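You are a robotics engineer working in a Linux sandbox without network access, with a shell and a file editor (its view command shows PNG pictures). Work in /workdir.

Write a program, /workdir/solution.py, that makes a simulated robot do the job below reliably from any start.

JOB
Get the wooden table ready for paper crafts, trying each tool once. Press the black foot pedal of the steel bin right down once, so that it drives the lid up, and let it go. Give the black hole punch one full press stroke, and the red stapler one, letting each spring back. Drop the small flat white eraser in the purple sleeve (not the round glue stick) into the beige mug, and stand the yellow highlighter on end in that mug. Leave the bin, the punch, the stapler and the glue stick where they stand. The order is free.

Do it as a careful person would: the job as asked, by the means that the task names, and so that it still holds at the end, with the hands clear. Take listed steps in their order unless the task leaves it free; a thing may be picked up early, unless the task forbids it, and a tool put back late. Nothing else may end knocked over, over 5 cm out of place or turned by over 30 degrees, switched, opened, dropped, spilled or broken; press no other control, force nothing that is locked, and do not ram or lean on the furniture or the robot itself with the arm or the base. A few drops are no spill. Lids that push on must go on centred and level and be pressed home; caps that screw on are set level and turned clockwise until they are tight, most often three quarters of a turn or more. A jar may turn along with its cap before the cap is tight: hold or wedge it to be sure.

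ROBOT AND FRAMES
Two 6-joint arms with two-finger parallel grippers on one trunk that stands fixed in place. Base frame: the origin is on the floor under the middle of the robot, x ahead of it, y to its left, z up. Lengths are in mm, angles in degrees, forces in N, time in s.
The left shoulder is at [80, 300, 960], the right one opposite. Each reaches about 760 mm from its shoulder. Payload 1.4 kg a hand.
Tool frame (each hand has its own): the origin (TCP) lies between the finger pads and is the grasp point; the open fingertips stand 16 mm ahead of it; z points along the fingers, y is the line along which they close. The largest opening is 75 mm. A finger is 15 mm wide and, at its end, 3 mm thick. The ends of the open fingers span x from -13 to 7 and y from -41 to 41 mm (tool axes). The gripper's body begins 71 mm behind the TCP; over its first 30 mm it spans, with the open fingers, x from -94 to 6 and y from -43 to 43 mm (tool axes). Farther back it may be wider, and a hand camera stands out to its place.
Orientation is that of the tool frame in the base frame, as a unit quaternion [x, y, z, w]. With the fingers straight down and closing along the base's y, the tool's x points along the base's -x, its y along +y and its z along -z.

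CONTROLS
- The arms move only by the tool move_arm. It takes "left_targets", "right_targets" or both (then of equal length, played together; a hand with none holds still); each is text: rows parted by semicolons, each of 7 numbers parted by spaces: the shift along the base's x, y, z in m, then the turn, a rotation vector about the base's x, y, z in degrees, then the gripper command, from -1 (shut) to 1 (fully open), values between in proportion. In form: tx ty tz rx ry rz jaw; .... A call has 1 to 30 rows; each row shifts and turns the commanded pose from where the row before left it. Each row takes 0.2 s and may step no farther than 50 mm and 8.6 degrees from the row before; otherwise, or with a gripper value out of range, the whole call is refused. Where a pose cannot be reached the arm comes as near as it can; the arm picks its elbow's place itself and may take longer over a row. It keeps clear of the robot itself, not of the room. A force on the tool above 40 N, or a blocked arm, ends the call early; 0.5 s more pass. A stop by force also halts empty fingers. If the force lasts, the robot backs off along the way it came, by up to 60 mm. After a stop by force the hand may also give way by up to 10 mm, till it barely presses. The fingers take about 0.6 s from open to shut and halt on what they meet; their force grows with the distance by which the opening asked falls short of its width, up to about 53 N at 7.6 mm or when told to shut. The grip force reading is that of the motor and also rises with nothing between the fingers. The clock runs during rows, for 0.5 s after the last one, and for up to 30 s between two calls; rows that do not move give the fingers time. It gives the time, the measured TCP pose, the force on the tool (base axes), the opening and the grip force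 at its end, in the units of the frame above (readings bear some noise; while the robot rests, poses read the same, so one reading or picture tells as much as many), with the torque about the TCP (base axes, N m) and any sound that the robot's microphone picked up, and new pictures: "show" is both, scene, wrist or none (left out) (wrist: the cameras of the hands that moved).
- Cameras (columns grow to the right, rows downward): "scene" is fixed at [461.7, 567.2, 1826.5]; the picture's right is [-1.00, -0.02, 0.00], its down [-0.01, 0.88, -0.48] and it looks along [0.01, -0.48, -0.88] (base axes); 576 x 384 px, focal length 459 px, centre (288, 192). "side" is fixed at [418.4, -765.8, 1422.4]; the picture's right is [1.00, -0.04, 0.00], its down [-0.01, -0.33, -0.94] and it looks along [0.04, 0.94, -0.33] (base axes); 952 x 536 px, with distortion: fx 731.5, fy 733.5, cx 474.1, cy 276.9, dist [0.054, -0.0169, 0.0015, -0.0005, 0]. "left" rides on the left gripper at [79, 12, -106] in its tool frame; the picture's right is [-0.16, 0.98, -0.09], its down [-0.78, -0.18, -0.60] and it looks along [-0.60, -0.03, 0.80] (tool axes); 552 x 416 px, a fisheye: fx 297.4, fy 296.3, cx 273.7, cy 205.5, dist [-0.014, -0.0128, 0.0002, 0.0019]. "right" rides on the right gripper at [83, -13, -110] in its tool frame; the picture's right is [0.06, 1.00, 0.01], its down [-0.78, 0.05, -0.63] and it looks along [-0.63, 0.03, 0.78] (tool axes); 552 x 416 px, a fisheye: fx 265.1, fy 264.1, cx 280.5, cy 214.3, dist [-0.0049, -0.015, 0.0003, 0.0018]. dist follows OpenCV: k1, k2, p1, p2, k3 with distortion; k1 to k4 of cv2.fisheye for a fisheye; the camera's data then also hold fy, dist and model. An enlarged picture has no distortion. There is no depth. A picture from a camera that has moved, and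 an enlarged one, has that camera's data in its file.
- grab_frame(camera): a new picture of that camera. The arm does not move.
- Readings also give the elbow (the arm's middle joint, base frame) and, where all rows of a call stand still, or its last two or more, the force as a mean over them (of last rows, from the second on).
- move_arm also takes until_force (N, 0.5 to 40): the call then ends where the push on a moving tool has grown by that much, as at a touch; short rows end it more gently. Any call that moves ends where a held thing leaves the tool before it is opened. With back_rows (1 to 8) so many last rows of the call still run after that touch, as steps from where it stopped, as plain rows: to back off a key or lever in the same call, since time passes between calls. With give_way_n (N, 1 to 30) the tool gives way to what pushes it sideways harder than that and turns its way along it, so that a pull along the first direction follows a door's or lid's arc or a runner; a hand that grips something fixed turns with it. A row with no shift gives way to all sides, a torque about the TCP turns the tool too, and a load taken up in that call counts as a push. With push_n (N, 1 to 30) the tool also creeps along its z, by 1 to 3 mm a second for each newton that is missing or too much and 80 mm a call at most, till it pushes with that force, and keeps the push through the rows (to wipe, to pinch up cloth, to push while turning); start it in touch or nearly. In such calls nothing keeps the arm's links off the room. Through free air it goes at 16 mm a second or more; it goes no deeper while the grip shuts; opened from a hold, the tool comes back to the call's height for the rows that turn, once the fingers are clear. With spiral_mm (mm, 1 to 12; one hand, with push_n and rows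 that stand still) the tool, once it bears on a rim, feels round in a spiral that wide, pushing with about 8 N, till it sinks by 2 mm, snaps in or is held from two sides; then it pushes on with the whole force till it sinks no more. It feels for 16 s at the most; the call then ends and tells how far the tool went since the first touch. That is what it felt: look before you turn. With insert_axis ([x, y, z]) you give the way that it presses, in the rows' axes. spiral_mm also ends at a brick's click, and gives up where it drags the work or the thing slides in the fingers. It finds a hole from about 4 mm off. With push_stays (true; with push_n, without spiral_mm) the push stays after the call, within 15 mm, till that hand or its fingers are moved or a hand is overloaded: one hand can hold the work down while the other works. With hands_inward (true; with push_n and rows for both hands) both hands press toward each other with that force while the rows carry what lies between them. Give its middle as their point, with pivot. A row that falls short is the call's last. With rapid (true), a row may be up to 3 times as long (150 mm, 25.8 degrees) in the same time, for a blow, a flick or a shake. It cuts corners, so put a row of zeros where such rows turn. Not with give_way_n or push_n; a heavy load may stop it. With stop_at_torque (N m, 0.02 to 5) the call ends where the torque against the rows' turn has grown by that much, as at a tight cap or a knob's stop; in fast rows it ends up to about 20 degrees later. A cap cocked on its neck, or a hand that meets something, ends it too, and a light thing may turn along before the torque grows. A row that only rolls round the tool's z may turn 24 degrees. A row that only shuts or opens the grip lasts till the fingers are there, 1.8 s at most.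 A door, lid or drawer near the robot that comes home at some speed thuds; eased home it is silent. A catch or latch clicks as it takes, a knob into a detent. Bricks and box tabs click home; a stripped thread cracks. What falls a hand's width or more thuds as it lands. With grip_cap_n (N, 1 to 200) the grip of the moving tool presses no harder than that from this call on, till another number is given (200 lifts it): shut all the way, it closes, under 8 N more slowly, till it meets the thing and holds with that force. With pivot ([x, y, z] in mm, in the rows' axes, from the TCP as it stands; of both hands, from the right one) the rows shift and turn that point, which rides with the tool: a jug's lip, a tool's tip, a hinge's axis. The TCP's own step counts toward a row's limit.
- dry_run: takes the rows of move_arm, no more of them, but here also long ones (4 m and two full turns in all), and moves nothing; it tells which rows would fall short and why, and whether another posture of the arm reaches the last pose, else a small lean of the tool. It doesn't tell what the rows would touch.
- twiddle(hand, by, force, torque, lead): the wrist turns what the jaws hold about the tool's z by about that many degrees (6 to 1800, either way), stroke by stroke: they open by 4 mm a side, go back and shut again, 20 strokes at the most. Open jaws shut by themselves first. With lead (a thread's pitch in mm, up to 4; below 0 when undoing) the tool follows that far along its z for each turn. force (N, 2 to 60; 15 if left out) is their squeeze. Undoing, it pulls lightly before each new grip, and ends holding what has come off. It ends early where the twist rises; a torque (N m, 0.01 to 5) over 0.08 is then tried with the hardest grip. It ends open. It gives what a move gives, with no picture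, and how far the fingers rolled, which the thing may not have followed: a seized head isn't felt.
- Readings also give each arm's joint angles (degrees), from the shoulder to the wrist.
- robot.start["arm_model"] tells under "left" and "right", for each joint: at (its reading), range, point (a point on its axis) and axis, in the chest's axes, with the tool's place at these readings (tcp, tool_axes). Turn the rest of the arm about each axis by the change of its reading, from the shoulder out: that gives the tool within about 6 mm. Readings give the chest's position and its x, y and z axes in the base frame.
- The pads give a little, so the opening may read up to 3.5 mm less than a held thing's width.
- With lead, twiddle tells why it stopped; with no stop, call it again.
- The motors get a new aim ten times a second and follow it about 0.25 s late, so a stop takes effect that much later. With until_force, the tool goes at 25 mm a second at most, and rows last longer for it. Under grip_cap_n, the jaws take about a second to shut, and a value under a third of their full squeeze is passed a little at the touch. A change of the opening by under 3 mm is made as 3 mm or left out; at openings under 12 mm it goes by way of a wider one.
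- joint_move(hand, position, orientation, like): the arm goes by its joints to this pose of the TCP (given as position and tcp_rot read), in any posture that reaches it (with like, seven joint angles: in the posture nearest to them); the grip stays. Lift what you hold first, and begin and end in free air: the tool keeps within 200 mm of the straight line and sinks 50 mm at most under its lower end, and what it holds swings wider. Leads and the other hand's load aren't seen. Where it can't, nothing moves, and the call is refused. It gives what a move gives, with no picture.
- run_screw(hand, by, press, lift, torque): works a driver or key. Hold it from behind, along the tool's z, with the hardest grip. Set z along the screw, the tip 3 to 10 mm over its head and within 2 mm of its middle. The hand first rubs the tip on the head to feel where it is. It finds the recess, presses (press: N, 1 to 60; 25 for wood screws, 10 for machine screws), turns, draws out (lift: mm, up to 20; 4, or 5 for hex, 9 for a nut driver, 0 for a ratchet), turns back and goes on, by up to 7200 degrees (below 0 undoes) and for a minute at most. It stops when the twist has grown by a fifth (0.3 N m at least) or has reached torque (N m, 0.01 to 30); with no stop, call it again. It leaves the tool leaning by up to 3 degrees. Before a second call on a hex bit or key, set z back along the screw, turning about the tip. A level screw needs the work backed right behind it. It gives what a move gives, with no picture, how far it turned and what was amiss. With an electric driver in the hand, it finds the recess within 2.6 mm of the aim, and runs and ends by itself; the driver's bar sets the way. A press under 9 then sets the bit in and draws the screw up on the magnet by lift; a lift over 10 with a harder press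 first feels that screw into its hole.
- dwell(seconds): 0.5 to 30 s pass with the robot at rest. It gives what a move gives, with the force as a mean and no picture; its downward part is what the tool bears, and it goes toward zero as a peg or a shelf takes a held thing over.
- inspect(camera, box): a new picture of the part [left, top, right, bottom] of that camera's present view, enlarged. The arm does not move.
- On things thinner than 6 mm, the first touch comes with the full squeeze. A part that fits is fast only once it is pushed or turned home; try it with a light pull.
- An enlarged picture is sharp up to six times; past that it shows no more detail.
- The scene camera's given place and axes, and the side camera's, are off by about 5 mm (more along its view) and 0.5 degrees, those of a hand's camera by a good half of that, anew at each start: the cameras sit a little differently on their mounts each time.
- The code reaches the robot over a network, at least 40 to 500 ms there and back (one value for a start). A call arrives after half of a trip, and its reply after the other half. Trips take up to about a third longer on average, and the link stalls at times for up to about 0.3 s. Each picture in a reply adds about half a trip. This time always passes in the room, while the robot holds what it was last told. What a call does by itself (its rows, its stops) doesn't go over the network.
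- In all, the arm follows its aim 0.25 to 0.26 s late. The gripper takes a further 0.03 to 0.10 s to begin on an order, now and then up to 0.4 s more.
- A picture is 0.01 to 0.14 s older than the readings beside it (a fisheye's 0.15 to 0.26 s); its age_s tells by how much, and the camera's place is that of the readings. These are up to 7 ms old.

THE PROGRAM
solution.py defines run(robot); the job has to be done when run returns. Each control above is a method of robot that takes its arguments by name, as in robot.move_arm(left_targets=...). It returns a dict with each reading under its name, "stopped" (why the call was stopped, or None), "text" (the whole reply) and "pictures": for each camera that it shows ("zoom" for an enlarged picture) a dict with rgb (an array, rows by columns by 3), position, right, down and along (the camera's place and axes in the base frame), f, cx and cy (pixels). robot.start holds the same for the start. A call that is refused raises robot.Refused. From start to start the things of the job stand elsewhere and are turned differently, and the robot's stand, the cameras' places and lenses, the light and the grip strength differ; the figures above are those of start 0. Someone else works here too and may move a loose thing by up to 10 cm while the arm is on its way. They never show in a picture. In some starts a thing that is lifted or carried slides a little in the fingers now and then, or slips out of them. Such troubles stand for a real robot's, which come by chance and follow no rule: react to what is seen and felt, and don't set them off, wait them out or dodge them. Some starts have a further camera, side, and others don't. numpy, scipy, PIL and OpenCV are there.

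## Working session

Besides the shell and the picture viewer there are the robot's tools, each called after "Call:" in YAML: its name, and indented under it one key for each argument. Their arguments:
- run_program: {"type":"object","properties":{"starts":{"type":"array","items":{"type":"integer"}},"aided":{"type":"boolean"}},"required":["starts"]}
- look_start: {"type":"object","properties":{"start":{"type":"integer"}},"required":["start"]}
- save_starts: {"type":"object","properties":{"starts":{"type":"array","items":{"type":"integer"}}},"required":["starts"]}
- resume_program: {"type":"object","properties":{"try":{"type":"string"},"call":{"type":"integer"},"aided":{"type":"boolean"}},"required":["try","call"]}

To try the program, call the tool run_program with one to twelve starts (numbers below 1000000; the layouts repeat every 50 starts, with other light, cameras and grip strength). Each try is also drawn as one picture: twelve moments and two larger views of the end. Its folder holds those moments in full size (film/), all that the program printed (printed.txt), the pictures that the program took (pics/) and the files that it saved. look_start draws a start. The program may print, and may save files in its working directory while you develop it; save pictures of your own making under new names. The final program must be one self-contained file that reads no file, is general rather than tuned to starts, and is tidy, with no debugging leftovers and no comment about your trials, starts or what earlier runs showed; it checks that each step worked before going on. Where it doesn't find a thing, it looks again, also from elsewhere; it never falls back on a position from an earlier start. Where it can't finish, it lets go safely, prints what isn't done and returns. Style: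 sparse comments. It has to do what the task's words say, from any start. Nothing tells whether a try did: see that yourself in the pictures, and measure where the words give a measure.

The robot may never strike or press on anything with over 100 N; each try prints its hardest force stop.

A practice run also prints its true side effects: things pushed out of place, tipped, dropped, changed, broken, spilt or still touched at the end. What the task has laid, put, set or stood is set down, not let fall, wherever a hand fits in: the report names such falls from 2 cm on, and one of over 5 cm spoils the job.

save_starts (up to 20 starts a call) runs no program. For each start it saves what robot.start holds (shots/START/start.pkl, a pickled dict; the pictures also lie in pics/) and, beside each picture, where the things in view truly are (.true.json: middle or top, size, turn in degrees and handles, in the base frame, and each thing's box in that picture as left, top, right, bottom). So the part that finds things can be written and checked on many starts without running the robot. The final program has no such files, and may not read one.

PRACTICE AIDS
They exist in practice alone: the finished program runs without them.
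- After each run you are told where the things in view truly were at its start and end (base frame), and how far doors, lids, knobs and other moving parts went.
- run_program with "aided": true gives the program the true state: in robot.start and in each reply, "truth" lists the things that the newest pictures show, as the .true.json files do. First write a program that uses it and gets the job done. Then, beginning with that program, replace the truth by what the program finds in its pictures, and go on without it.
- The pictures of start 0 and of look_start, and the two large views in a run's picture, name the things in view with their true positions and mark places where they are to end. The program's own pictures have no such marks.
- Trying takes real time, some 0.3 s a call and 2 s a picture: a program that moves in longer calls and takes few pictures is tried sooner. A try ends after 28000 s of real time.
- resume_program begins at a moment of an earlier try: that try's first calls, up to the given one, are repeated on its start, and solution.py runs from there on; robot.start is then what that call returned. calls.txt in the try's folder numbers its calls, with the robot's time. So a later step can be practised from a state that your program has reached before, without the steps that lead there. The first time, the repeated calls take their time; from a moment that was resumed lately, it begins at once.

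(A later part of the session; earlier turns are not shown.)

```bash
cd /workdir && cat src/55_plans.py src/30_arm.py
```

```text
# Choosing how the hands go about each step.

Lever = namedtuple('Lever', 'spots z stroke drift slope')
LEVERS = {BIN: Lever([(155, 0), (155, -24), (155, 24)], 44, 27, 2, 0),
          PUNCH: Lever([(33, 0), (33, -30), (33, 30)], 67, 17, 8, .14),
          STAPLER: Lever([(33, 0)], 60, 15, 4, 0)}
PRESS_FORCE = 26
GRASP_PLAY, RELEASE_PLAY = 28, 16
END_GRIP = {ERASER: 0, HIGHLIGHTER: 42}


class Plan(namedtuple('Plan', 'cost arm thing offsets turns hold direct', defaults=[None] * 5 + [True])):
    """Tool poses about a thing, from where the hand waits to where it acts."""

    def goal(self, table):
        return self.thing.point(table) + self.offsets[-1]

    def way(self, table):
        way = self.arm.joints(self.thing.point(table) + self.offsets, self.turns)
        if self.arm.slack(way).min() < -6:
            raise Trouble(f'the way is out of reach of the {self.arm.side} arm')
        return way


class Hold(namedtuple('Hold', 'name middle angle')):
    """Where a thing lies between the fingers: its middle in the tool frame, and its axis from x toward z."""

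    @property
    def axis(self):
        return turn(1, -self.angle)[:, 0]

    def changed(self, swing, slide, lift):
        angle = self.angle + swing
        return Hold(self.name, turn(1, -swing) @ self.middle + turn(1, -angle) @ [slide, 0, lift], angle)

    def balls(self):
        size = SIZES[self.name]
        centres = self.middle + np.linspace(-.5, .5, 8)[:, None] * (size.length - size.width) * self.axis
        return np.c_[centres, np.full(8, size.width / 2 + 1)]


def tilt(R):
    return np.arccos(np.clip(-R[..., 2, 2], -1, 1)) / DEG


def cheapest(plans):
    return min(plans, key=lambda plan: plan.cost, default=Plan(np.inf))


def pinches(name, insets, leans, banks, skews):
    """Ways to pinch a lying thing with the fingertips on the table, in its frame: poses, holds and their costs."""
    size = SIZES[name]
    flip, inset, lean, bank, skew = grid((0, 180), insets, leans, banks, skews).T
    R = turn(2, (flip + skew) * DEG) @ turn(0, bank * DEG) @ turn(1, -lean * DEG) @ turn(0, np.pi)
    tips = grid((-5, 3), (-size.width / 2 - 3, size.width / 2 + 3), TIP[2:])
    depth = (size.height / 2 + (R[:, 2] @ tips.T).min(1)) / R[:, 2, 2]
    p = size.height / 2 * UP - inset[:, None] * turn(2, flip * DEG)[:, :, 0] - depth[:, None] * R[:, :, 2]
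    offsets = p + np.multiply.outer([60, 22, 0], unit(UP - R[:, :, 2]))
    middles = depth[:, None] * UP + inset[:, None] * turn(1, -lean * DEG)[:, :, 0]
    holds = [Hold(name, middle, angle) for middle, angle in zip(middles, lean * DEG)]
    return offsets, R, holds, bank ** 2 / 12 + skew ** 2 / 16 + lean ** 2 / 150


class Planner:
    def __init__(self, scene):
        self.scene = scene
        self.on_table, self.in_mug = [], []

    def obstacles(self, arm, but=None):
        blocks = TRUNK + self.scene.blocks(but)
        blocks += [Block(other.root[0] + 80, other.root[1], 0, 230, 70, 50, 2000)
                   for other in self.scene.arms if other is not arm]
        if BIN not in self.scene.things:
            blocks.append(Block(*arm.root[:2], 0, 5000, 5000, 5000, 2000, 5000 - 410))
        return blocks

    def press(self, name, setback=0):
        scene, thing, lever = self.scene, self.scene.things[name], LEVERS[name]
        origin, axes = thing.frame(scene.table)
        handle, *rest = thing.blocks(scene.table)
        plans = []
        for arm, (x, y) in itertools.product(scene.arms, lever.spots):
            spot = axes @ [x - setback, y, lever.z - 2 * lever.slope * setback]
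            R = arm.orientations(origin + spot)
            R = R[tilt(R) < 78]
            p = spot + 2 * UP - R @ (TIP - [0, 0, 3]) + 5 * np.clip(5 * R[:, 2:, 0], -1, 1) * R[:, :, 0]
            offsets = np.array([p + 30 * UP - 35 * R[:, :, 2], p + 14 * UP, p, p - (lever.stroke + 8) * UP])
            ways = arm.joints(origin + offsets, R)
            strained = arm.strained(ways[-1], -PRESS_FORCE * UP)
            blocks = self.obstacles(arm, name) + [block for block in rest if block.top > handle.top]
            cost = arm.awkwardness(ways, blocks, 0, touched=[scene.table_block()])
            cost += arm.awkwardness(ways[2:3], [], 0, touched=[handle._replace(top=scene.table + spot[2] - 5)]) / 2
            lag = angle_between(arm.pose(strained)[1], R) / DEG
            cost += tilt(R) / 2 + lag + np.maximum(lag - 48, 0) + abs(y) / 4
            cost[arm.slack(strained) < 1] = np.inf
            i = cost.argmin()
            plans.append(Plan(cost[i], arm, thing, offsets[:3, i], R[i]))
        return cheapest(plans)

    def pinch_costs(self, arm, name, places, offsets, R, play):
        """How awkward each pinch is for the thing lying at each place."""
        yaws = turn(2, places[:, 2])
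        origins = np.c_[places[:, :2], np.full(len(places), self.scene.table)]
        ways = arm.joints(origins[:, None] + np.einsum('pij,snj->spni', yaws, offsets), yaws[:, None] @ R)
        cost = arm.awkwardness(ways.reshape(len(offsets), -1, 6), self.obstacles(arm, name), SIZES[name].width + play,
                               touched=[self.scene.table_block()])
        return cost.reshape(len(places), len(R))

    def grasps(self, name, insets, leans):
        """The best grasp for each arm and lean."""
        thing = self.scene.things[name]
        yaw = turn(2, thing.place[2])
        for arm, lean in itertools.product(self.scene.arms, leans):
            offsets, R, holds, cost = pinches(name, insets, [lean], range(-40, 41, 5), range(-20, 21, 10))
            cost += self.pinch_costs(arm, name, thing.place[None], offsets, R, GRASP_PLAY)[0]
            i = cost.argmin()
            if np.isfinite(cost[i]):
                yield Plan(cost[i], arm, thing, offsets[:, i] @ yaw.T, yaw @ R[i], holds[i])

    def pick(self, name, detour):
        """A grasp to take the thing to the mug or, if that is worth the detour, to lay it more handily first."""
        plans = [plan._replace(cost=plan.cost + self.deliver(plan.arm, plan.hold).cost)
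                 for plan in self.grasps(name, [END_GRIP[name]], range(-40, 41, 10))]
        if cheapest(plans).cost > detour + 30:
            insets = np.array([0, -1, 1]) * SIZES[name].length / 4
            plans += [plan._replace(cost=plan.cost / 2 + self.lay(plan.arm, plan.hold).cost + detour, direct=False)
                      for plan in sorted(self.grasps(name, insets, range(-40, 41, 10)), key=lambda plan: plan.cost)[:4]]
        return cheapest(plans)

    def lay(self, arm, hold):
        """Lays the held thing down among the other things, where it can be taken up well for the mug."""
        name, scene = hold.name, self.scene
        hull = ConvexHull(np.array(self.on_table))
        places = grid(*(np.arange(low, high, 25) for low, high in zip(hull.min_bound, hull.max_bound)),
                      np.arange(0, 180, 20) * DEG)
        along = np.multiply.outer(np.linspace(-.5, .5, 5) * SIZES[name].length, turn(2, places[:, 2])[:, :, 0])
        points = np.c_[places[:, :2], np.full(len(places), scene.table)] + along
        inside = (points[1:4, :, :2] @ hull.equations[:, :2].T + hull.equations[:, 2]).max((0, 2)) < 5
        free = np.min([block.footprint().gap(points) for block in scene.blocks(but=name)], (0, 1)) > 35
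        places = places[inside & free & (length(places[:, :2] - arm.root[:2]) < 620)]
        if not len(places):
            return Plan(np.inf)
        afterwards = np.full(len(places), 500.)
        for other, lean in itertools.product(scene.arms, (-20, 0, 10, 20, 30)):
            offsets, R, holds, cost = pinches(name, [END_GRIP[name]], [lean], (-20, -10, 0, 10, 20), [0])
            cost += self.deliver(other, holds[2]).cost
            if np.isfinite(cost).any():
                cost = cost + self.pinch_costs(other, name, places, offsets, R, GRASP_PLAY)
                afterwards = np.minimum(afterwards, cost.min(1))
        inset = hold.middle[0] / np.cos(hold.angle)
        offsets, R, _, cost = pinches(name, [inset], [hold.angle / DEG], range(-40, 41, 10), [0])
        distance = length(places[:, :2] - (scene.things[name].place if name in scene.things else arm.pose(arm.q)[0])[:2])
        cost = cost / 4 + self.pinch_costs(arm, name, places, offsets, R, GRASP_PLAY) / 2
        cost += (afterwards + distance / 15)[:, None]
        place, i = np.unravel_index(cost.argmin(), cost.shape)
        yaw = turn(2, places[place, 2])
        return Plan(cost[place, i], arm, Thing(None, [*places[place], 1]), offsets[:, i] @ yaw.T, yaw @ R[i], hold)

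    def deliver(self, arm, hold):
        return self.drop(arm, hold) if hold.name == ERASER else self.stand(arm, hold)

    def drop(self, arm, hold):
        """Holds the eraser as deep in the mug as the fingers fit, if possible leaving the middle free."""
        R = arm.orientations(self.scene.things[MUG].point(self.scene.table))
        waiting = (MUG_RIM + 40 + 25 * abs(R[:, 2] @ hold.axis))[:, None] * UP
        plans = []
        for depth, aside in [(24, 8), (24, -8), (24, 0), (12, 0), (0, 0), (-12, 0), (-24, 0)]:
            offsets = np.linspace(waiting, (MUG_RIM - depth) * UP, 3) - R @ (hold.middle + [0, aside, 0])
            cost = 32 - depth - abs(aside) + tilt(R) / 4
            plans.append(self.into_mug(arm, hold, offsets, np.array([R] * 3), cost, hold.balls()))
        return cheapest(plans)

    def stand(self, arm, hold):
        """Holds the highlighter upright in the mug with its end on the floor; far out, the hand tips on its way."""
        mug, size = self.scene.things[MUG].point(self.scene.table), SIZES[HIGHLIGHTER]
        end = hold.middle + size.length / 2 * hold.axis
        leans = Rotation.from_rotvec(np.r_[disc_grid(3, 2), disc_grid(33, 5.5)] @ np.eye(2, 3) * DEG).as_matrix()
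        R = (leans[:, None] @ turn(2, np.arange(0, 360, 15) * DEG) @ turn(1, hold.angle + np.pi / 2)).reshape(-1, 3, 3)
        R = R[arm.slack(arm.joints(mug + 25 * unit(arm.root - mug) - R @ end, R)) > 0]
        axis = R @ hold.axis
        lean = np.arccos(np.minimum(-axis[:, 2], 1))
        feet = disc_grid(29, 4) @ np.eye(2, 3)
        at_rim = feet + (MUG_RIM * axis / axis[:, 2:])[:, None]
        toward_near_wall = np.clip(-15 * axis @ unit(feet).T, -1, 1)
        squeeze = np.maximum(length(at_rim[..., :2]) - 24, 0) ** 2 / 8 + length(feet) * (1.3 - toward_near_wall) / 2
        for block in self.in_mug:
            squeeze += 3 * np.clip(14 - block.gap(feet), 0, 12)
        foot = feet[squeeze.argmin(1)] + (MUG_FLOOR + size.width / 2 * np.sin(lean))[:, None] * UP
        cost = (lean / DEG) ** 2 / 15 + squeeze.min(1) / 2
        heights = np.array([1, .7, .4, .12, 0])
        plans = []
        for tipping in (0, 15):
            turns = Rotation.from_rotvec(np.outer(heights * tipping * DEG, unit(np.cross(mug - arm.root, UP))))
            turns = turns.as_matrix()[:, None] @ R
            offsets = foot + heights[:, None, None] * (MUG_RIM + 22) * UP - turns @ end
            plans.append(self.into_mug(arm, hold, offsets, turns, cost + tipping / 2, NOTHING))
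        return cheapest(plans)

    def into_mug(self, arm, hold, offsets, turns, cost, load):
        if not len(cost):
            return Plan(np.inf)
        mug = self.scene.things[MUG]
        ways = arm.joints(mug.point(self.scene.table) + offsets[[0, -1]], turns[[0, -1]])
        blocks = self.obstacles(arm, hold.name) + [self.scene.table_block()]
        cost = cost + arm.awkwardness(ways, blocks, SIZES[hold.name].width + RELEASE_PLAY, load)
        i = cost.argmin()
        return Plan(cost[i], arm, mug, offsets[:, i], turns[:, i], hold)


# Arms. The joints are azimuth, shoulder, elbow, and the wrist's pitch, yaw and roll.

UPPER_ARM, FOREARM, WRIST = 264., np.array([245., 0., 60.]), 74.
WRIST_IN_TOOL = np.array([-44., 0., -166.3])
TOOL_AXES = turn(1, np.pi / 2)
TIP = np.array([0., 0., 16.])
WIDEST = 75
STIFFNESS = np.array([80., 80., 80., 10., 10., 10.]) * 1000
LOWEST = np.array([-140, -60, 22, -88, -88, -118]) * DEG
HIGHEST = np.array([140, 118, 175, 88, 88, 118]) * DEG
PARKED = np.array([0, -35, 120, 55, 0, 0]) * DEG
TRUNK = [Block(0, 0, 0, 130, 410, 0, 910), Block(-60, 0, 0, 60, 60, 60, 2000)]

# The hand as balls (x, y, z, radius) in the tool frame; a finger's y counts from its pad.
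FINGER = np.array([(-1, 2, 11, 5), (0, 3, 1, 7), (-11, 3, 0, 7), (-2, 5, -12, 9), (-20, 4, -12, 9), (-3, 8, -25, 11),
                   (-18, 7, -25, 10), (-33, 6, -26, 10), (-5, 13, -39, 14), (-26, 12, -39, 13), (-45, 9, -40, 12),
                   (-7, 18, -55, 17), (-32, 17, -55, 16), (-57, 14, -55, 15), (-80, 12, -68, 14)], float)
PALM = np.r_[grid((-10, -44, -78), (-28, 0, 28), [-76], [17]), grid([-44], [0], (-95, -130, -165), [33])]
NOTHING = np.zeros((0, 4))


class Arm:
    """Poses and joint angles are true ones: what is read, plus the offsets that the pictures reveal."""

    def __init__(self, robot, side):
        self.robot, self.side = robot, side
        self.root = self.nominal_root = np.array([60., 300. if side == 'left' else -300., 960.])
        self.offsets = np.zeros(6)
        self.load, self.stopped = NOTHING, False
        self.read(robot.start)
        self.command, self.jaws = self.reading, self.opening
        p, R = self.pose(self.reading)
        self.camera = (robot.start['pictures'][side]['position'] - p) @ R
        self.bracket = np.array([(*self.camera + [7, 0, -9] + t * ([-20, 0, -125] - self.camera), radius)
                                 for t, radius in ((0, 17), (.25, 10), (.5, 10), (.75, 10))])

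    @property
    def q(self):
        return self.reading + self.offsets

    @property
    def aim(self):
        return self.command + self.offsets

    def links(self, q):
        A = turn(2, q[..., 0])
        shoulder = self.root + 20 * A[..., 0]
        elbow = shoulder + UPPER_ARM * (A @ turn(1, q[..., 1]))[..., 2]
        B = A @ turn(1, q[..., 1] + q[..., 2] - np.pi / 2)
        knuckle = elbow + B @ FOREARM
        C = B @ turn(1, q[..., 3])
        wrist = knuckle + WRIST * C[..., 0]
        R = C @ turn(2, q[..., 4]) @ turn(0, q[..., 5]) @ TOOL_AXES
        return wrist - R @ WRIST_IN_TOOL, R, [wrist + 65 * C[..., 2], *np.linspace(knuckle, elbow, 5)]

    def pose(self, q):
        return self.links(q)[:2]

    def joints(self, p, R):
        wrist = p + R @ WRIST_IN_TOOL - self.root
        azimuth = np.arctan2(wrist[..., 1], wrist[..., 0])
        M = turn(2, -azimuth) @ R @ TOOL_AXES.T
        pitch = np.arctan2(-M[..., 2, 0], M[..., 0, 0])
        yaw = np.arcsin(np.clip(M[..., 1, 0], -1, 1))
        roll = np.arctan2(-M[..., 1, 2], M[..., 1, 1])
        r = length(wrist[..., :2]) - 20 - WRIST * np.cos(pitch)
        z = wrist[..., 2] + WRIST * np.sin(pitch)
        fore = length(FOREARM)
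        bend = np.arccos(np.clip((r * r + z * z - UPPER_ARM ** 2 - fore ** 2) / (2 * UPPER_ARM * fore), -1, 1))
        shoulder = np.arctan2(r, z) - np.arctan2(fore * np.sin(bend), UPPER_ARM + fore * np.cos(bend))
        elbow = bend + np.arctan2(FOREARM[2], FOREARM[0])
        return np.stack([azimuth, shoulder, elbow, pitch - shoulder - elbow + np.pi / 2, yaw, roll], -1)

    def strained(self, q, force):
        """The aim at which the joints' springs press the fingertips with this force."""
        here, beside = (p + R @ TIP for p, R in (self.pose(q[..., None, :] + d * np.eye(6)) for d in (0, 1e-4)))
        return q + (beside - here) / 1e-4 @ force / STIFFNESS

    def slack(self, q):
        return np.minimum(q - self.offsets - LOWEST, HIGHEST + self.offsets - q).min(-1) / DEG

    def orientations(self, point):
        azimuth = np.arctan2(point[1] - self.root[1], point[0] - self.root[0])
        pitch, yaw, roll = grid(range(0, 101, 5), range(-60, 61, 10), range(-120, 121, 15)).T * DEG
        return turn(2, azimuth) @ turn(1, pitch) @ turn(2, yaw) @ turn(0, roll) @ TOOL_AXES

    def balls(self, q, opening, load=NOTHING):
        finger = FINGER + [0, opening / 2, 0, 0]
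        hand = np.r_[finger, finger * [1, -1, 1, 1], PALM, self.bracket, load]
        p, R, forearm = self.links(q)
        centres = np.concatenate([p[..., None, :] + hand[:, :3] @ R.swapaxes(-1, -2), np.stack(forearm, -2)], -2)
        return centres, np.r_[hand[:, 3], [48] * len(forearm)]

    def room(self, q, blocks, opening, load=NOTHING, touched=()):
        """The least gap to the blocks; toward the fingertips, less of a gap to the touched ones is enough."""
        centres, radii = self.balls(q, opening, load)
        grace = np.maximum(20 - length(centres - centres[..., :1, :]) / 6, 0)
        grace[..., len(FINGER):2 * len(FINGER)] = grace[..., :len(FINGER)]
        gaps = np.full(centres.shape[:-1], np.inf)
        for block, extra in [(block, 0) for block in blocks] + [(block, grace) for block in touched]:
            gaps = np.minimum(gaps, block.gap(centres) + extra)
        return (gaps - radii).min(-1)

    def awkwardness(self, ways, blocks, opening, load=NOTHING, touched=()):
        """A cost for each way (stations by ways by joints), infinite where it is out of reach or too tight."""
        slack = self.slack(ways).min(0)
        cost = 2 * np.maximum(10 - slack, 0) + 3 * np.abs(ways[-1, :, 4:]).sum(1)
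        cost[slack < 2] = np.inf
        able = np.isfinite(cost)
        if able.any():
            room = self.room(ways[:, able], blocks, opening, load, touched).min(0)
            cost[able] += np.where(room > 2, np.maximum(20 - room, 0) ** 2 / 4, np.inf)
        return cost

    def read(self, reply):
        R = Rotation.from_quat(reply[self.side + '_tcp_rot']).as_matrix()
        self.reading = self.joints(reply[self.side + '_position'] + (self.root - self.nominal_root), R)
        self.opening = reply[self.side + '_opening']

    def rest(self, seconds):
        self.read(self.robot.dwell(seconds=seconds))

    def follow(self, *stations, step=40, **options):
        """Moves the aim through these joint angles, by at most so many mm a row."""
        commands = [self.command]
        for station in stations:
            way = np.linspace(commands[-1], station - self.offsets, 600)
            p, R = self.pose(way)
            effort = np.maximum(length(np.diff(p, axis=0)) / step, angle_between(R[1:], R[:-1]) / (step * .19 * DEG))
            effort = np.r_[0, np.cumsum(effort + 1e-9)]
            commands += list(way[np.searchsorted(effort, np.linspace(0, effort[-1], int(effort[-1]) + 2)[1:])])
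        p, R = self.pose(np.array(commands))
        turns = Rotation.from_matrix(R[1:] @ R[:-1].swapaxes(1, 2)).as_rotvec() / DEG
        rows = [' '.join(f'{v:.6f}' for v in (*shift / 1000, *twist, min(2 * self.jaws / WIDEST - 1, 1)))
                for shift, twist in zip(np.diff(p, axis=0), turns)]
        for first in range(0, len(rows), 30):
            reply = self.robot.move_arm(**{self.side + '_targets': '; '.join(rows[first:first + 30])}, **options)
            self.read(reply)
            self.command = self.reading if reply['stopped'] else commands[min(first + 30, len(rows))]
            if reply['stopped']:
                self.get_clear()
                raise Trouble(f'the {self.side} arm {reply["stopped"]}')

    def get_clear(self):
        """Rises after a stop and finds its aim again: the lags on the way up and on the way down cancel."""
        if self.stopped:
            return
        self.stopped, lags = True, []
        try:
            for rise in (70, -20):
                self.shift(rise * UP)
                lags.append(self.command - self.reading)
            self.command = self.command - np.mean(lags, 0)
        finally:
            self.stopped = False

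    def shift(self, by, step=15):
        p, R = self.pose(self.aim)
        stations = self.joints(np.linspace(p, p + by, int(length(by) / (.9 * step)) + 2)[1:], R)
        self.follow(*np.clip(stations, LOWEST + self.offsets, HIGHEST + self.offsets), step=step)

    def slide_to(self, goal, step=15):
        """Goes straight to the goal, making up for the present lag behind the aim."""
        self.shift(goal - self.pose(self.q)[0], step)

    def sink_to(self, goal, most=10):
        """Goes to a goal below, and aims up to so much deeper while the tool stays above it."""
        self.slide_to(goal, 10)
        for _ in range(3):
            miss = goal - self.pose(self.q)[0]
            miss = np.clip(miss, [-4, -4, -most], [4, 4, 0])
            if length(miss) < 1.5:
                break
            most += miss[2]
            self.shift(miss, 6)

    def grip(self, opening, **options):
        self.jaws = opening
        self.follow(self.aim, self.aim, **options)

    def travel(self, goal, blocks):
        """Goes through free air, by way of one more posture if the direct way is too tight."""
        start, opening = self.aim, max(self.jaws, self.opening)
        ends = self.room(np.array([start, goal]), blocks, opening, self.load)
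        vias = np.random.default_rng(0).normal(size=(1500, 6)) * np.linspace(0, .9, 1500)[:, None] + (start + goal) / 2
        vias = vias[self.slack(vias) >= min(2, self.slack(start), self.slack(goal)) - .01]
        detour = length(vias - start) + length(vias - goal)
        detour += length(self.pose(vias)[0] - self.pose((start + goal) / 2)[0]) / 200
        for margin in (25, 12):
            for batch in np.array_split(vias[np.argsort(detour)], 20):
                ways = np.r_[np.linspace(start, batch, 20), np.linspace(batch, goal, 20)]
                p = self.pose(ways)[0]
                needed = np.minimum(ends[0] - 2 + length(p - p[0]) / 8, ends[1] - 2 + length(p - p[-1]) / 8)
                free = (self.room(ways, blocks, opening, self.load) >= np.minimum(needed, margin)).all(0)
                if free.any():
                    return self.follow(batch[free.argmax()], goal)
        raise Trouble(f'the {self.side} arm has no free way')
```

```bash
cd /workdir && cat src/10_head.py src/20_shapes.py src/40_view.py
```

```text
"""Press the pedal, the punch and the stapler, and put the eraser and the highlighter into the mug.

Outlines of simple solid models are matched to all pictures in one least-squares fit, which gives the
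things' places, the table's height and the errors of the cameras and joints together. Units: mm, rad, N.
"""
import itertools
from collections import namedtuple

import cv2
import numpy as np
from scipy.linalg import block_diag
from scipy.spatial import ConvexHull
from scipy.spatial.transform import Rotation

UP = np.array([0., 0., 1.])
DEG = np.pi / 180


class Trouble(Exception):
    """A step did not work."""


def turn(axis, angle):
    angle = np.asarray(angle, float)
    i, j = (axis + 1) % 3, (axis + 2) % 3
    R = np.zeros(angle.shape + (3, 3))
    R[..., axis, axis] = 1
    R[..., i, i] = R[..., j, j] = np.cos(angle)
    R[..., j, i] = np.sin(angle)
    R[..., i, j] = -np.sin(angle)
    return R


def angle_between(A, B):
    return np.arccos(np.clip(((A * B).sum((-1, -2)) - 1) / 2, -1, 1))


def length(v):
    return np.sqrt(np.square(v).sum(-1))


def unit(v):
    return v / (length(v)[..., None] + 1e-12)


def grid(*axes):
    return np.stack(np.meshgrid(*axes, indexing='ij'), -1).reshape(-1, len(axes)).astype(float)


def disc_grid(radius, step):
    axis = step * np.arange(-int(radius / step), int(radius / step) + 1)
    points = grid(axis, axis)
    return points[length(points) <= radius]


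class Block(namedtuple('Block', 'x y yaw a b corner top wall bottom', defaults=[0, 0])):
    """An upright prism with rounded corners, or a tube if it has a wall."""

    def footprint(self):
        return self._replace(top=1e4, wall=0, bottom=0)

    def gap(self, points):
        dx, dy = points[..., 0] - self.x, points[..., 1] - self.y
        u = np.abs(dx * np.cos(self.yaw) + dy * np.sin(self.yaw)) - self.a + self.corner
        v = np.abs(dy * np.cos(self.yaw) - dx * np.sin(self.yaw)) - self.b + self.corner
        side = corner_distance(u, v) - self.corner
        if self.wall:
            side = np.maximum(side, -side - self.wall)
        return corner_distance(side, np.maximum(points[..., 2] - self.top, self.bottom - points[..., 2]))


def corner_distance(u, v):
    return np.sqrt(np.maximum(u, 0) ** 2 + np.maximum(v, 0) ** 2) + np.minimum(np.maximum(u, v), 0)


# Shapes: the origin lies on the table; x points to the handle, the pedal or the free end.

def slab(x0, x1, half, z0, z1, corner=0.):
    arc = np.linspace(0, np.pi / 2, min(10, int(corner / 3) + 1))
    rim = np.c_[(x1 - x0) / 2 - corner * (1 - np.cos(arc)), half - corner * (1 - np.sin(arc))]
    return np.array([((x0 + x1) / 2 + i * x, j * y, z) for x, y in rim for i, j, z in grid((-1, 1), (-1, 1), (z0, z1))])


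def drum(radius, z0, z1):
    return slab(-radius, radius, radius, z0, z1, radius)


def rod(x0, x1, radius, height):
    return drum(radius, x0, x1)[:, ::-1] + height * UP


def mirrored(*corners):
    return np.r_[corners, np.multiply(corners, [1, -1, 1])]


class Part:
    """A convex piece of one colour."""

    def __init__(self, colour, corners, wall=0):
        self.colour, self.corners, self.wall = colour, corners, wall
        self.planes = np.unique(ConvexHull(corners).equations.round(4), axis=0)
        self.middle, self.half = (corners.min(0) + corners.max(0)) / 2, np.ptp(corners, axis=0) / 2
        self.rounding = (self.half[:2].sum() - np.abs(corners - self.middle)[:, :2].sum(1).max()) / (2 - 2 ** .5)


class Shape:
    """The first part is the one that must be seen; the spots are patches of colour to search for."""

    def __init__(self, name, spots, *parts, size_error=.01):
        self.name, self.spots, self.parts, self.size_error = name, spots, parts, size_error
        self.radius = max(length(part.corners[:, :2]).max() for part in parts)


Spot = namedtuple('Spot', 'colour x z width ring slim', defaults=[0, False])
Size = namedtuple('Size', 'length width height')

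ERASER, HIGHLIGHTER, MUG, STAPLER, PUNCH, BIN = 'eraser', 'highlighter', 'mug', 'stapler', 'hole punch', 'bin'
GLUE, NAPKINS = 'glue stick', 'napkin holder'
MUG_RIM, MUG_FLOOR = 100, 5
SIZES = {ERASER: Size(62, 22, 12), HIGHLIGHTER: Size(122, 17, 17)}
SHAPES = [
    Shape(STAPLER, [Spot('red', 0, 46, 50)],
          Part('red', mirrored((67, 9, 44.5), (67, 9, 55.5), (60, 17, 47), (58, 16, 55), (50, 8, 60.5), (10, 18, 52),
                               (10, 10, 59), (-30, 10, 52.5), (-66, 17, 28), (-68, 17, 37), (-71, 8, 41), (-71, 10, 25))),
          Part('dark', slab(-74.5, 73.5, 18, 1, 7, 10)), Part('dark', slab(-68, -40, 11.5, 9, 25)), size_error=.04),
    Shape(HIGHLIGHTER, [Spot('yellow', 4, 9, 42, slim=True)],
          Part('yellow', rod(-52, 60, 8.5, 8.5)), Part('pale', rod(-61, -52, 7.9, 8.5))),
    Shape(ERASER, [Spot('purple', -11, 7, 20)],
          Part('purple', slab(-28, 7, 11, 0, 11.8)), Part('cream', slab(7, 30.5, 10.6, 0, 11.3))),
    Shape(MUG, [Spot('pale', 0, MUG_RIM, 40)],
          Part('pale', drum(49.5, MUG_RIM, MUG_RIM + 1), wall=5), Part('cream', drum(50, 3, MUG_RIM), wall=5),
          Part('cream', slab(75.5, 86, 4.5, 30, 78)), Part('cream', slab(50, 77, 4.5, 78, 85)),
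          Part('cream', slab(50, 77, 4.5, 24, 30))),
    Shape(BIN, [Spot('dark', 0, 12, 9, 124), Spot('dark', 152, 42, 28)],
          Part('dark', slab(126, 174, 46, 35, 44, 12)), Part('dark', drum(124.5, 0, 24)), Part(None, drum(122, 24, 375)),
          Part(None, slab(110, 146, 35, 345, 370))),
    Shape(PUNCH, [Spot('dark', 0, 32, 55)],
          Part('dark', mirrored((44, 48, 62.5), (43, 48.5, 69), (21.5, 51, 62.5), (-5, 50.5, 53), (-32, 48.5, 36.5),
                                (-30.5, 49, 35))),
          Part('dark', slab(-49, 48.5, 53, 1, 15, 8)), Part('dark', slab(-40.5, -10, 47.5, 15, 35)), size_error=.04),
    Shape(GLUE, [Spot('purple', 0, 78, 20)],
          Part('purple', drum(12, 61, 97)), Part('cream', drum(12.5, 0, 58)), size_error=.05),
    Shape(GLUE, [Spot('purple', 30, 12, 20)],
          Part('purple', rod(12, 48, 12, 12.5)), Part('cream', rod(-49, 10, 12.5, 12.5)), size_error=.05),
    Shape(NAPKINS, [Spot('pale', 0, 90, 70)], Part('pale', slab(-80, 80, 27, 0, 178, 9)), size_error=.05),
]
OPEN_FINGER = np.array([(7.2, 37.5, 14.2), (7.2, 38.7, 14.2), (-6.1, 37.5, 14.2),
                        (7.2, 37.5, -30), (7.2, 50.3, -30), (-37.6, 37.5, -30)])
OPEN_FINGERS = Shape('fingers', [Spot('dark', 0, 0, 0)], Part('dark', OPEN_FINGER), Part('dark', OPEN_FINGER * [1, -1, 1]))


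def shape_of(name):
    return next(shape for shape in SHAPES if shape.name == name)


# Pictures.

COLOURS = ['red', 'purple', 'yellow', 'dark', 'cream', 'pale']
CIRCLE = turn(2, np.arange(0, 360, 20) * DEG)[:, 0]
Outline = namedtuple('Outline', 'points normals colours parts')


def colour_maps(rgb):
    """How much of each colour a pixel has, scaled so that a thing stands out from the wood by 1 or more."""
    r, g, b = np.moveaxis(cv2.GaussianBlur(rgb.astype(np.float32), (0, 0), .7), 2, 0)
    light = np.maximum(np.maximum(r, g), b) + 40
    return np.vstack([np.clip(((r - g - .7 * abs(g - b)) / light - .12) / .16, 0, 3),
                      np.clip((np.minimum(b - g, 2.5 * (r - g)) / light - .02) / .16, 0, 3),
                      np.clip((g - b - abs(r - g)) / (light + 100) / .09, 0, 3),
                      -np.log(np.maximum(r + abs(r - b), 25) + 30) / .27,
                      (np.log(g + 30) + 20 * (g - .6 * r - .4 * b) / (g + 50)) / .55,
                      (2 * b - r) / (light + 20) / .12])


def sample(image, pixels):
    return cv2.remap(image, pixels.astype(np.float32), None, cv2.INTER_LINEAR, borderValue=np.nan)


def axes_across(ray):
    first = unit(np.cross(ray, [.001, .002, 1]))
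    return np.array([first, np.cross(unit(ray), first)])


def pierces(part, eye, points, beyond, grown):
    """Whether the rays from the eye to the points, lengthened by the factor beyond, meet the part."""
    rate = (points - eye) @ part.planes[:, :3].T + 1e-9
    crossing = (grown - part.planes[:, :3] @ eye - part.planes[:, 3]) / rate
    return np.where(rate < 0, crossing, 0).max(1) < np.where(rate > 0, crossing, beyond).min(1)


class View:
    """A picture with its camera. Pictures from one place share a station."""

    def __init__(self, picture, station):
        self.station = station
        self.maps = colour_maps(picture['rgb'])
        self.height, self.width = picture['rgb'].shape[:2]
        self.focal = np.array([picture['f'], picture.get('fy', picture['f'])])
        self.centre = np.array([picture['cx'], picture['cy']]) - .5
        self.fisheye, self.dist = picture.get('model') == 'fisheye', picture.get('dist', np.zeros(5))
        self.eye = np.array(picture['position'], float)
        self.axes = Rotation.from_matrix(np.c_[picture['right'], picture['down'], picture['along']]).as_matrix()
        self.blind = np.full((self.height, self.width), np.nan, np.float32)
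        self.blind[2:-2, 2:-2] = 0
        if self.fisheye:
            rows, columns = np.indices(self.blind.shape)
            self.blind[np.hypot(columns - self.centre[0], rows - self.centre[1]) > .99 * self.focal[0]] = np.nan

    def project(self, points):
        x, y, z = np.moveaxis((points - self.eye) @ self.axes, -1, 0)
        if self.fisheye:
            r = np.hypot(x, y) + 1e-9
            angle = np.arctan2(r, z)
            gain = angle / r * np.polyval([*self.dist[::-1], 1], np.minimum(angle, 1.3) ** 2)
            return np.stack([x * gain, y * gain], -1) * self.focal + self.centre
        k1, k2, p1, p2, k3 = self.dist
        x, y = x / np.maximum(z, 20), y / np.maximum(z, 20)
        r = np.minimum(x * x + y * y, 1.5)
        gain = np.polyval([k3, k2, k1, 1], r) + 2 * (p1 * y + p2 * x)
        return np.stack([x * gain + p2 * r, y * gain + p1 * r], -1) * self.focal + self.centre

    def grain(self, point):
        """A pixel's width at this point."""
        return length(point - self.eye) / self.focal[0]

    def blot(self, mask, loop):
        cv2.fillPoly(mask, [np.clip(self.project(loop), -1e4, 1e4).round().astype(np.int32)], np.nan)

    def hide_balls(self, centres, radii):
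        for centre, radius in zip(centres, radii):
            ray = centre - self.eye
            if ray @ self.axes[:, 2] > radius + 25:
                self.blot(self.blind, centre + (radius + 4 + length(ray) / 70) * CIRCLE[:, :2] @ axes_across(ray))

    def rim(self, corners, spacing):
        """Points along the outline of a convex body as seen from here, and their outward normals."""
        middle, rays = corners.mean(0), corners - self.eye
        ahead = middle - self.eye
        flat = rays @ axes_across(ahead).T * (ahead @ ahead / (rays @ ahead))[:, None]
        loop = cv2.convexHull(flat.astype(np.float32), returnPoints=False).ravel()
        loop = np.r_[loop, loop[0]]
        way = np.r_[0, np.cumsum(length(np.diff(flat[loop], axis=0)))]
        share, side = np.modf(np.interp(np.arange(spacing / 2, way[-1], spacing), way, np.arange(len(way))))
        start, end = corners[loop[side.astype(int)]], corners[loop[side.astype(int) + 1]]
        points = start + share[:, None] * (end - start)
        normals = unit(np.cross(end - start, points - self.eye))
        return points, normals * np.sign(((points - middle) * normals).sum(1))[:, None]

    def outline(self, shape, origin, axes, spacing=4):
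        """The rims of a shape's parts, less what other parts hide or continue in the same colour."""
        inverse = np.linalg.inv(axes).T
        eye, pieces = (self.eye - origin) @ inverse, []
        for number, part in enumerate(shape.parts):
            if not part.colour:
                continue
            points, normals = self.rim(origin + part.corners @ axes.T, spacing)
            shown = np.ones(len(points), bool)
            for other in shape.parts:
                if other is not part and other.colour == part.colour:
                    shown &= ~pierces(other, eye, (points + 1.5 * normals - origin) @ inverse, 9, 0)
                elif other is not part:
                    shown &= ~pierces(other, eye, (points - origin) @ inverse, 1, -1)
            count = shown.sum()
            pieces.append((points[shown], normals[shown], np.full(count, COLOURS.index(part.colour)),
                           np.full(count, number)))
        return Outline(*map(np.concatenate, zip(*pieces)))

    def colour(self, colours, pixels, blind):
        return sample(self.maps, pixels + np.multiply.outer(colours, [0, self.height])) + sample(blind, pixels)

    def contrast(self, outline, blind, width, shifts=np.zeros((1, 2))):
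        """For each shift in pixels and each point of the outline: 1 at a clear edge, 0 at none, NaN if unseen."""
        if not len(outline.points):
            return np.zeros((len(shifts), 0))
        width = max(width, 1.6 * self.grain(outline.points[0]))
        inner, outer = (self.colour(outline.colours, self.project(outline.points + d * outline.normals) + shifts[:, None],
                                    blind) for d in (-width, width))
        return np.clip(inner - outer, -.3, 1)

    def slide(self, outline, blind, reach, width):
        """The evidence for the outline where it fits best within reach, and the shift in pixels to there."""
        if not len(outline.points):
            return 0., np.zeros(2)
        grain = self.grain(outline.points[0])
        shifts = disc_grid(reach, max(width, 1.2 * grain))
        evidence = np.nansum(self.contrast(outline, blind, width, shifts / grain) - .35, 1)
        best = np.argmax(evidence - .15 * np.abs(evidence) * (length(shifts) / reach) ** 2)
        return evidence[best], shifts[best] / grain

    def edges(self, outline, blind, shift, reach):
        """How far outside each point the picture's edge lies, and how strong it is."""
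        grain = self.grain(outline.points[0])
        step = max(grain, 1) / 4
        across = np.arange(-int(2 * reach / step) - 5, int(2 * reach / step) + 6) * step
        pixels = self.project(outline.points + across[:, None, None] * outline.normals) + shift
        profile = self.colour(outline.colours, pixels, blind)
        fall = np.nan_to_num(profile[:-10] - profile[10:]) * np.exp(-(across[5:-5, None] / reach) ** 2 / 4)
        peak = np.maximum(fall - .7 * fall.max(0), 0) + 1e-9
        return across[5:-5] @ peak / peak.sum(0), np.clip(fall.max(0), 0, 1) * np.isfinite(profile[len(across) // 2])

    def displaced(self, points, shift):
        """The points, moved across their rays so that they show so many pixels farther."""
        across = axes_across(points.mean(0) - self.eye)
        slopes = self.project(points[:, None] + across) - self.project(points)[:, None]
        return points + (shift @ np.linalg.inv(slopes)) @ across
```

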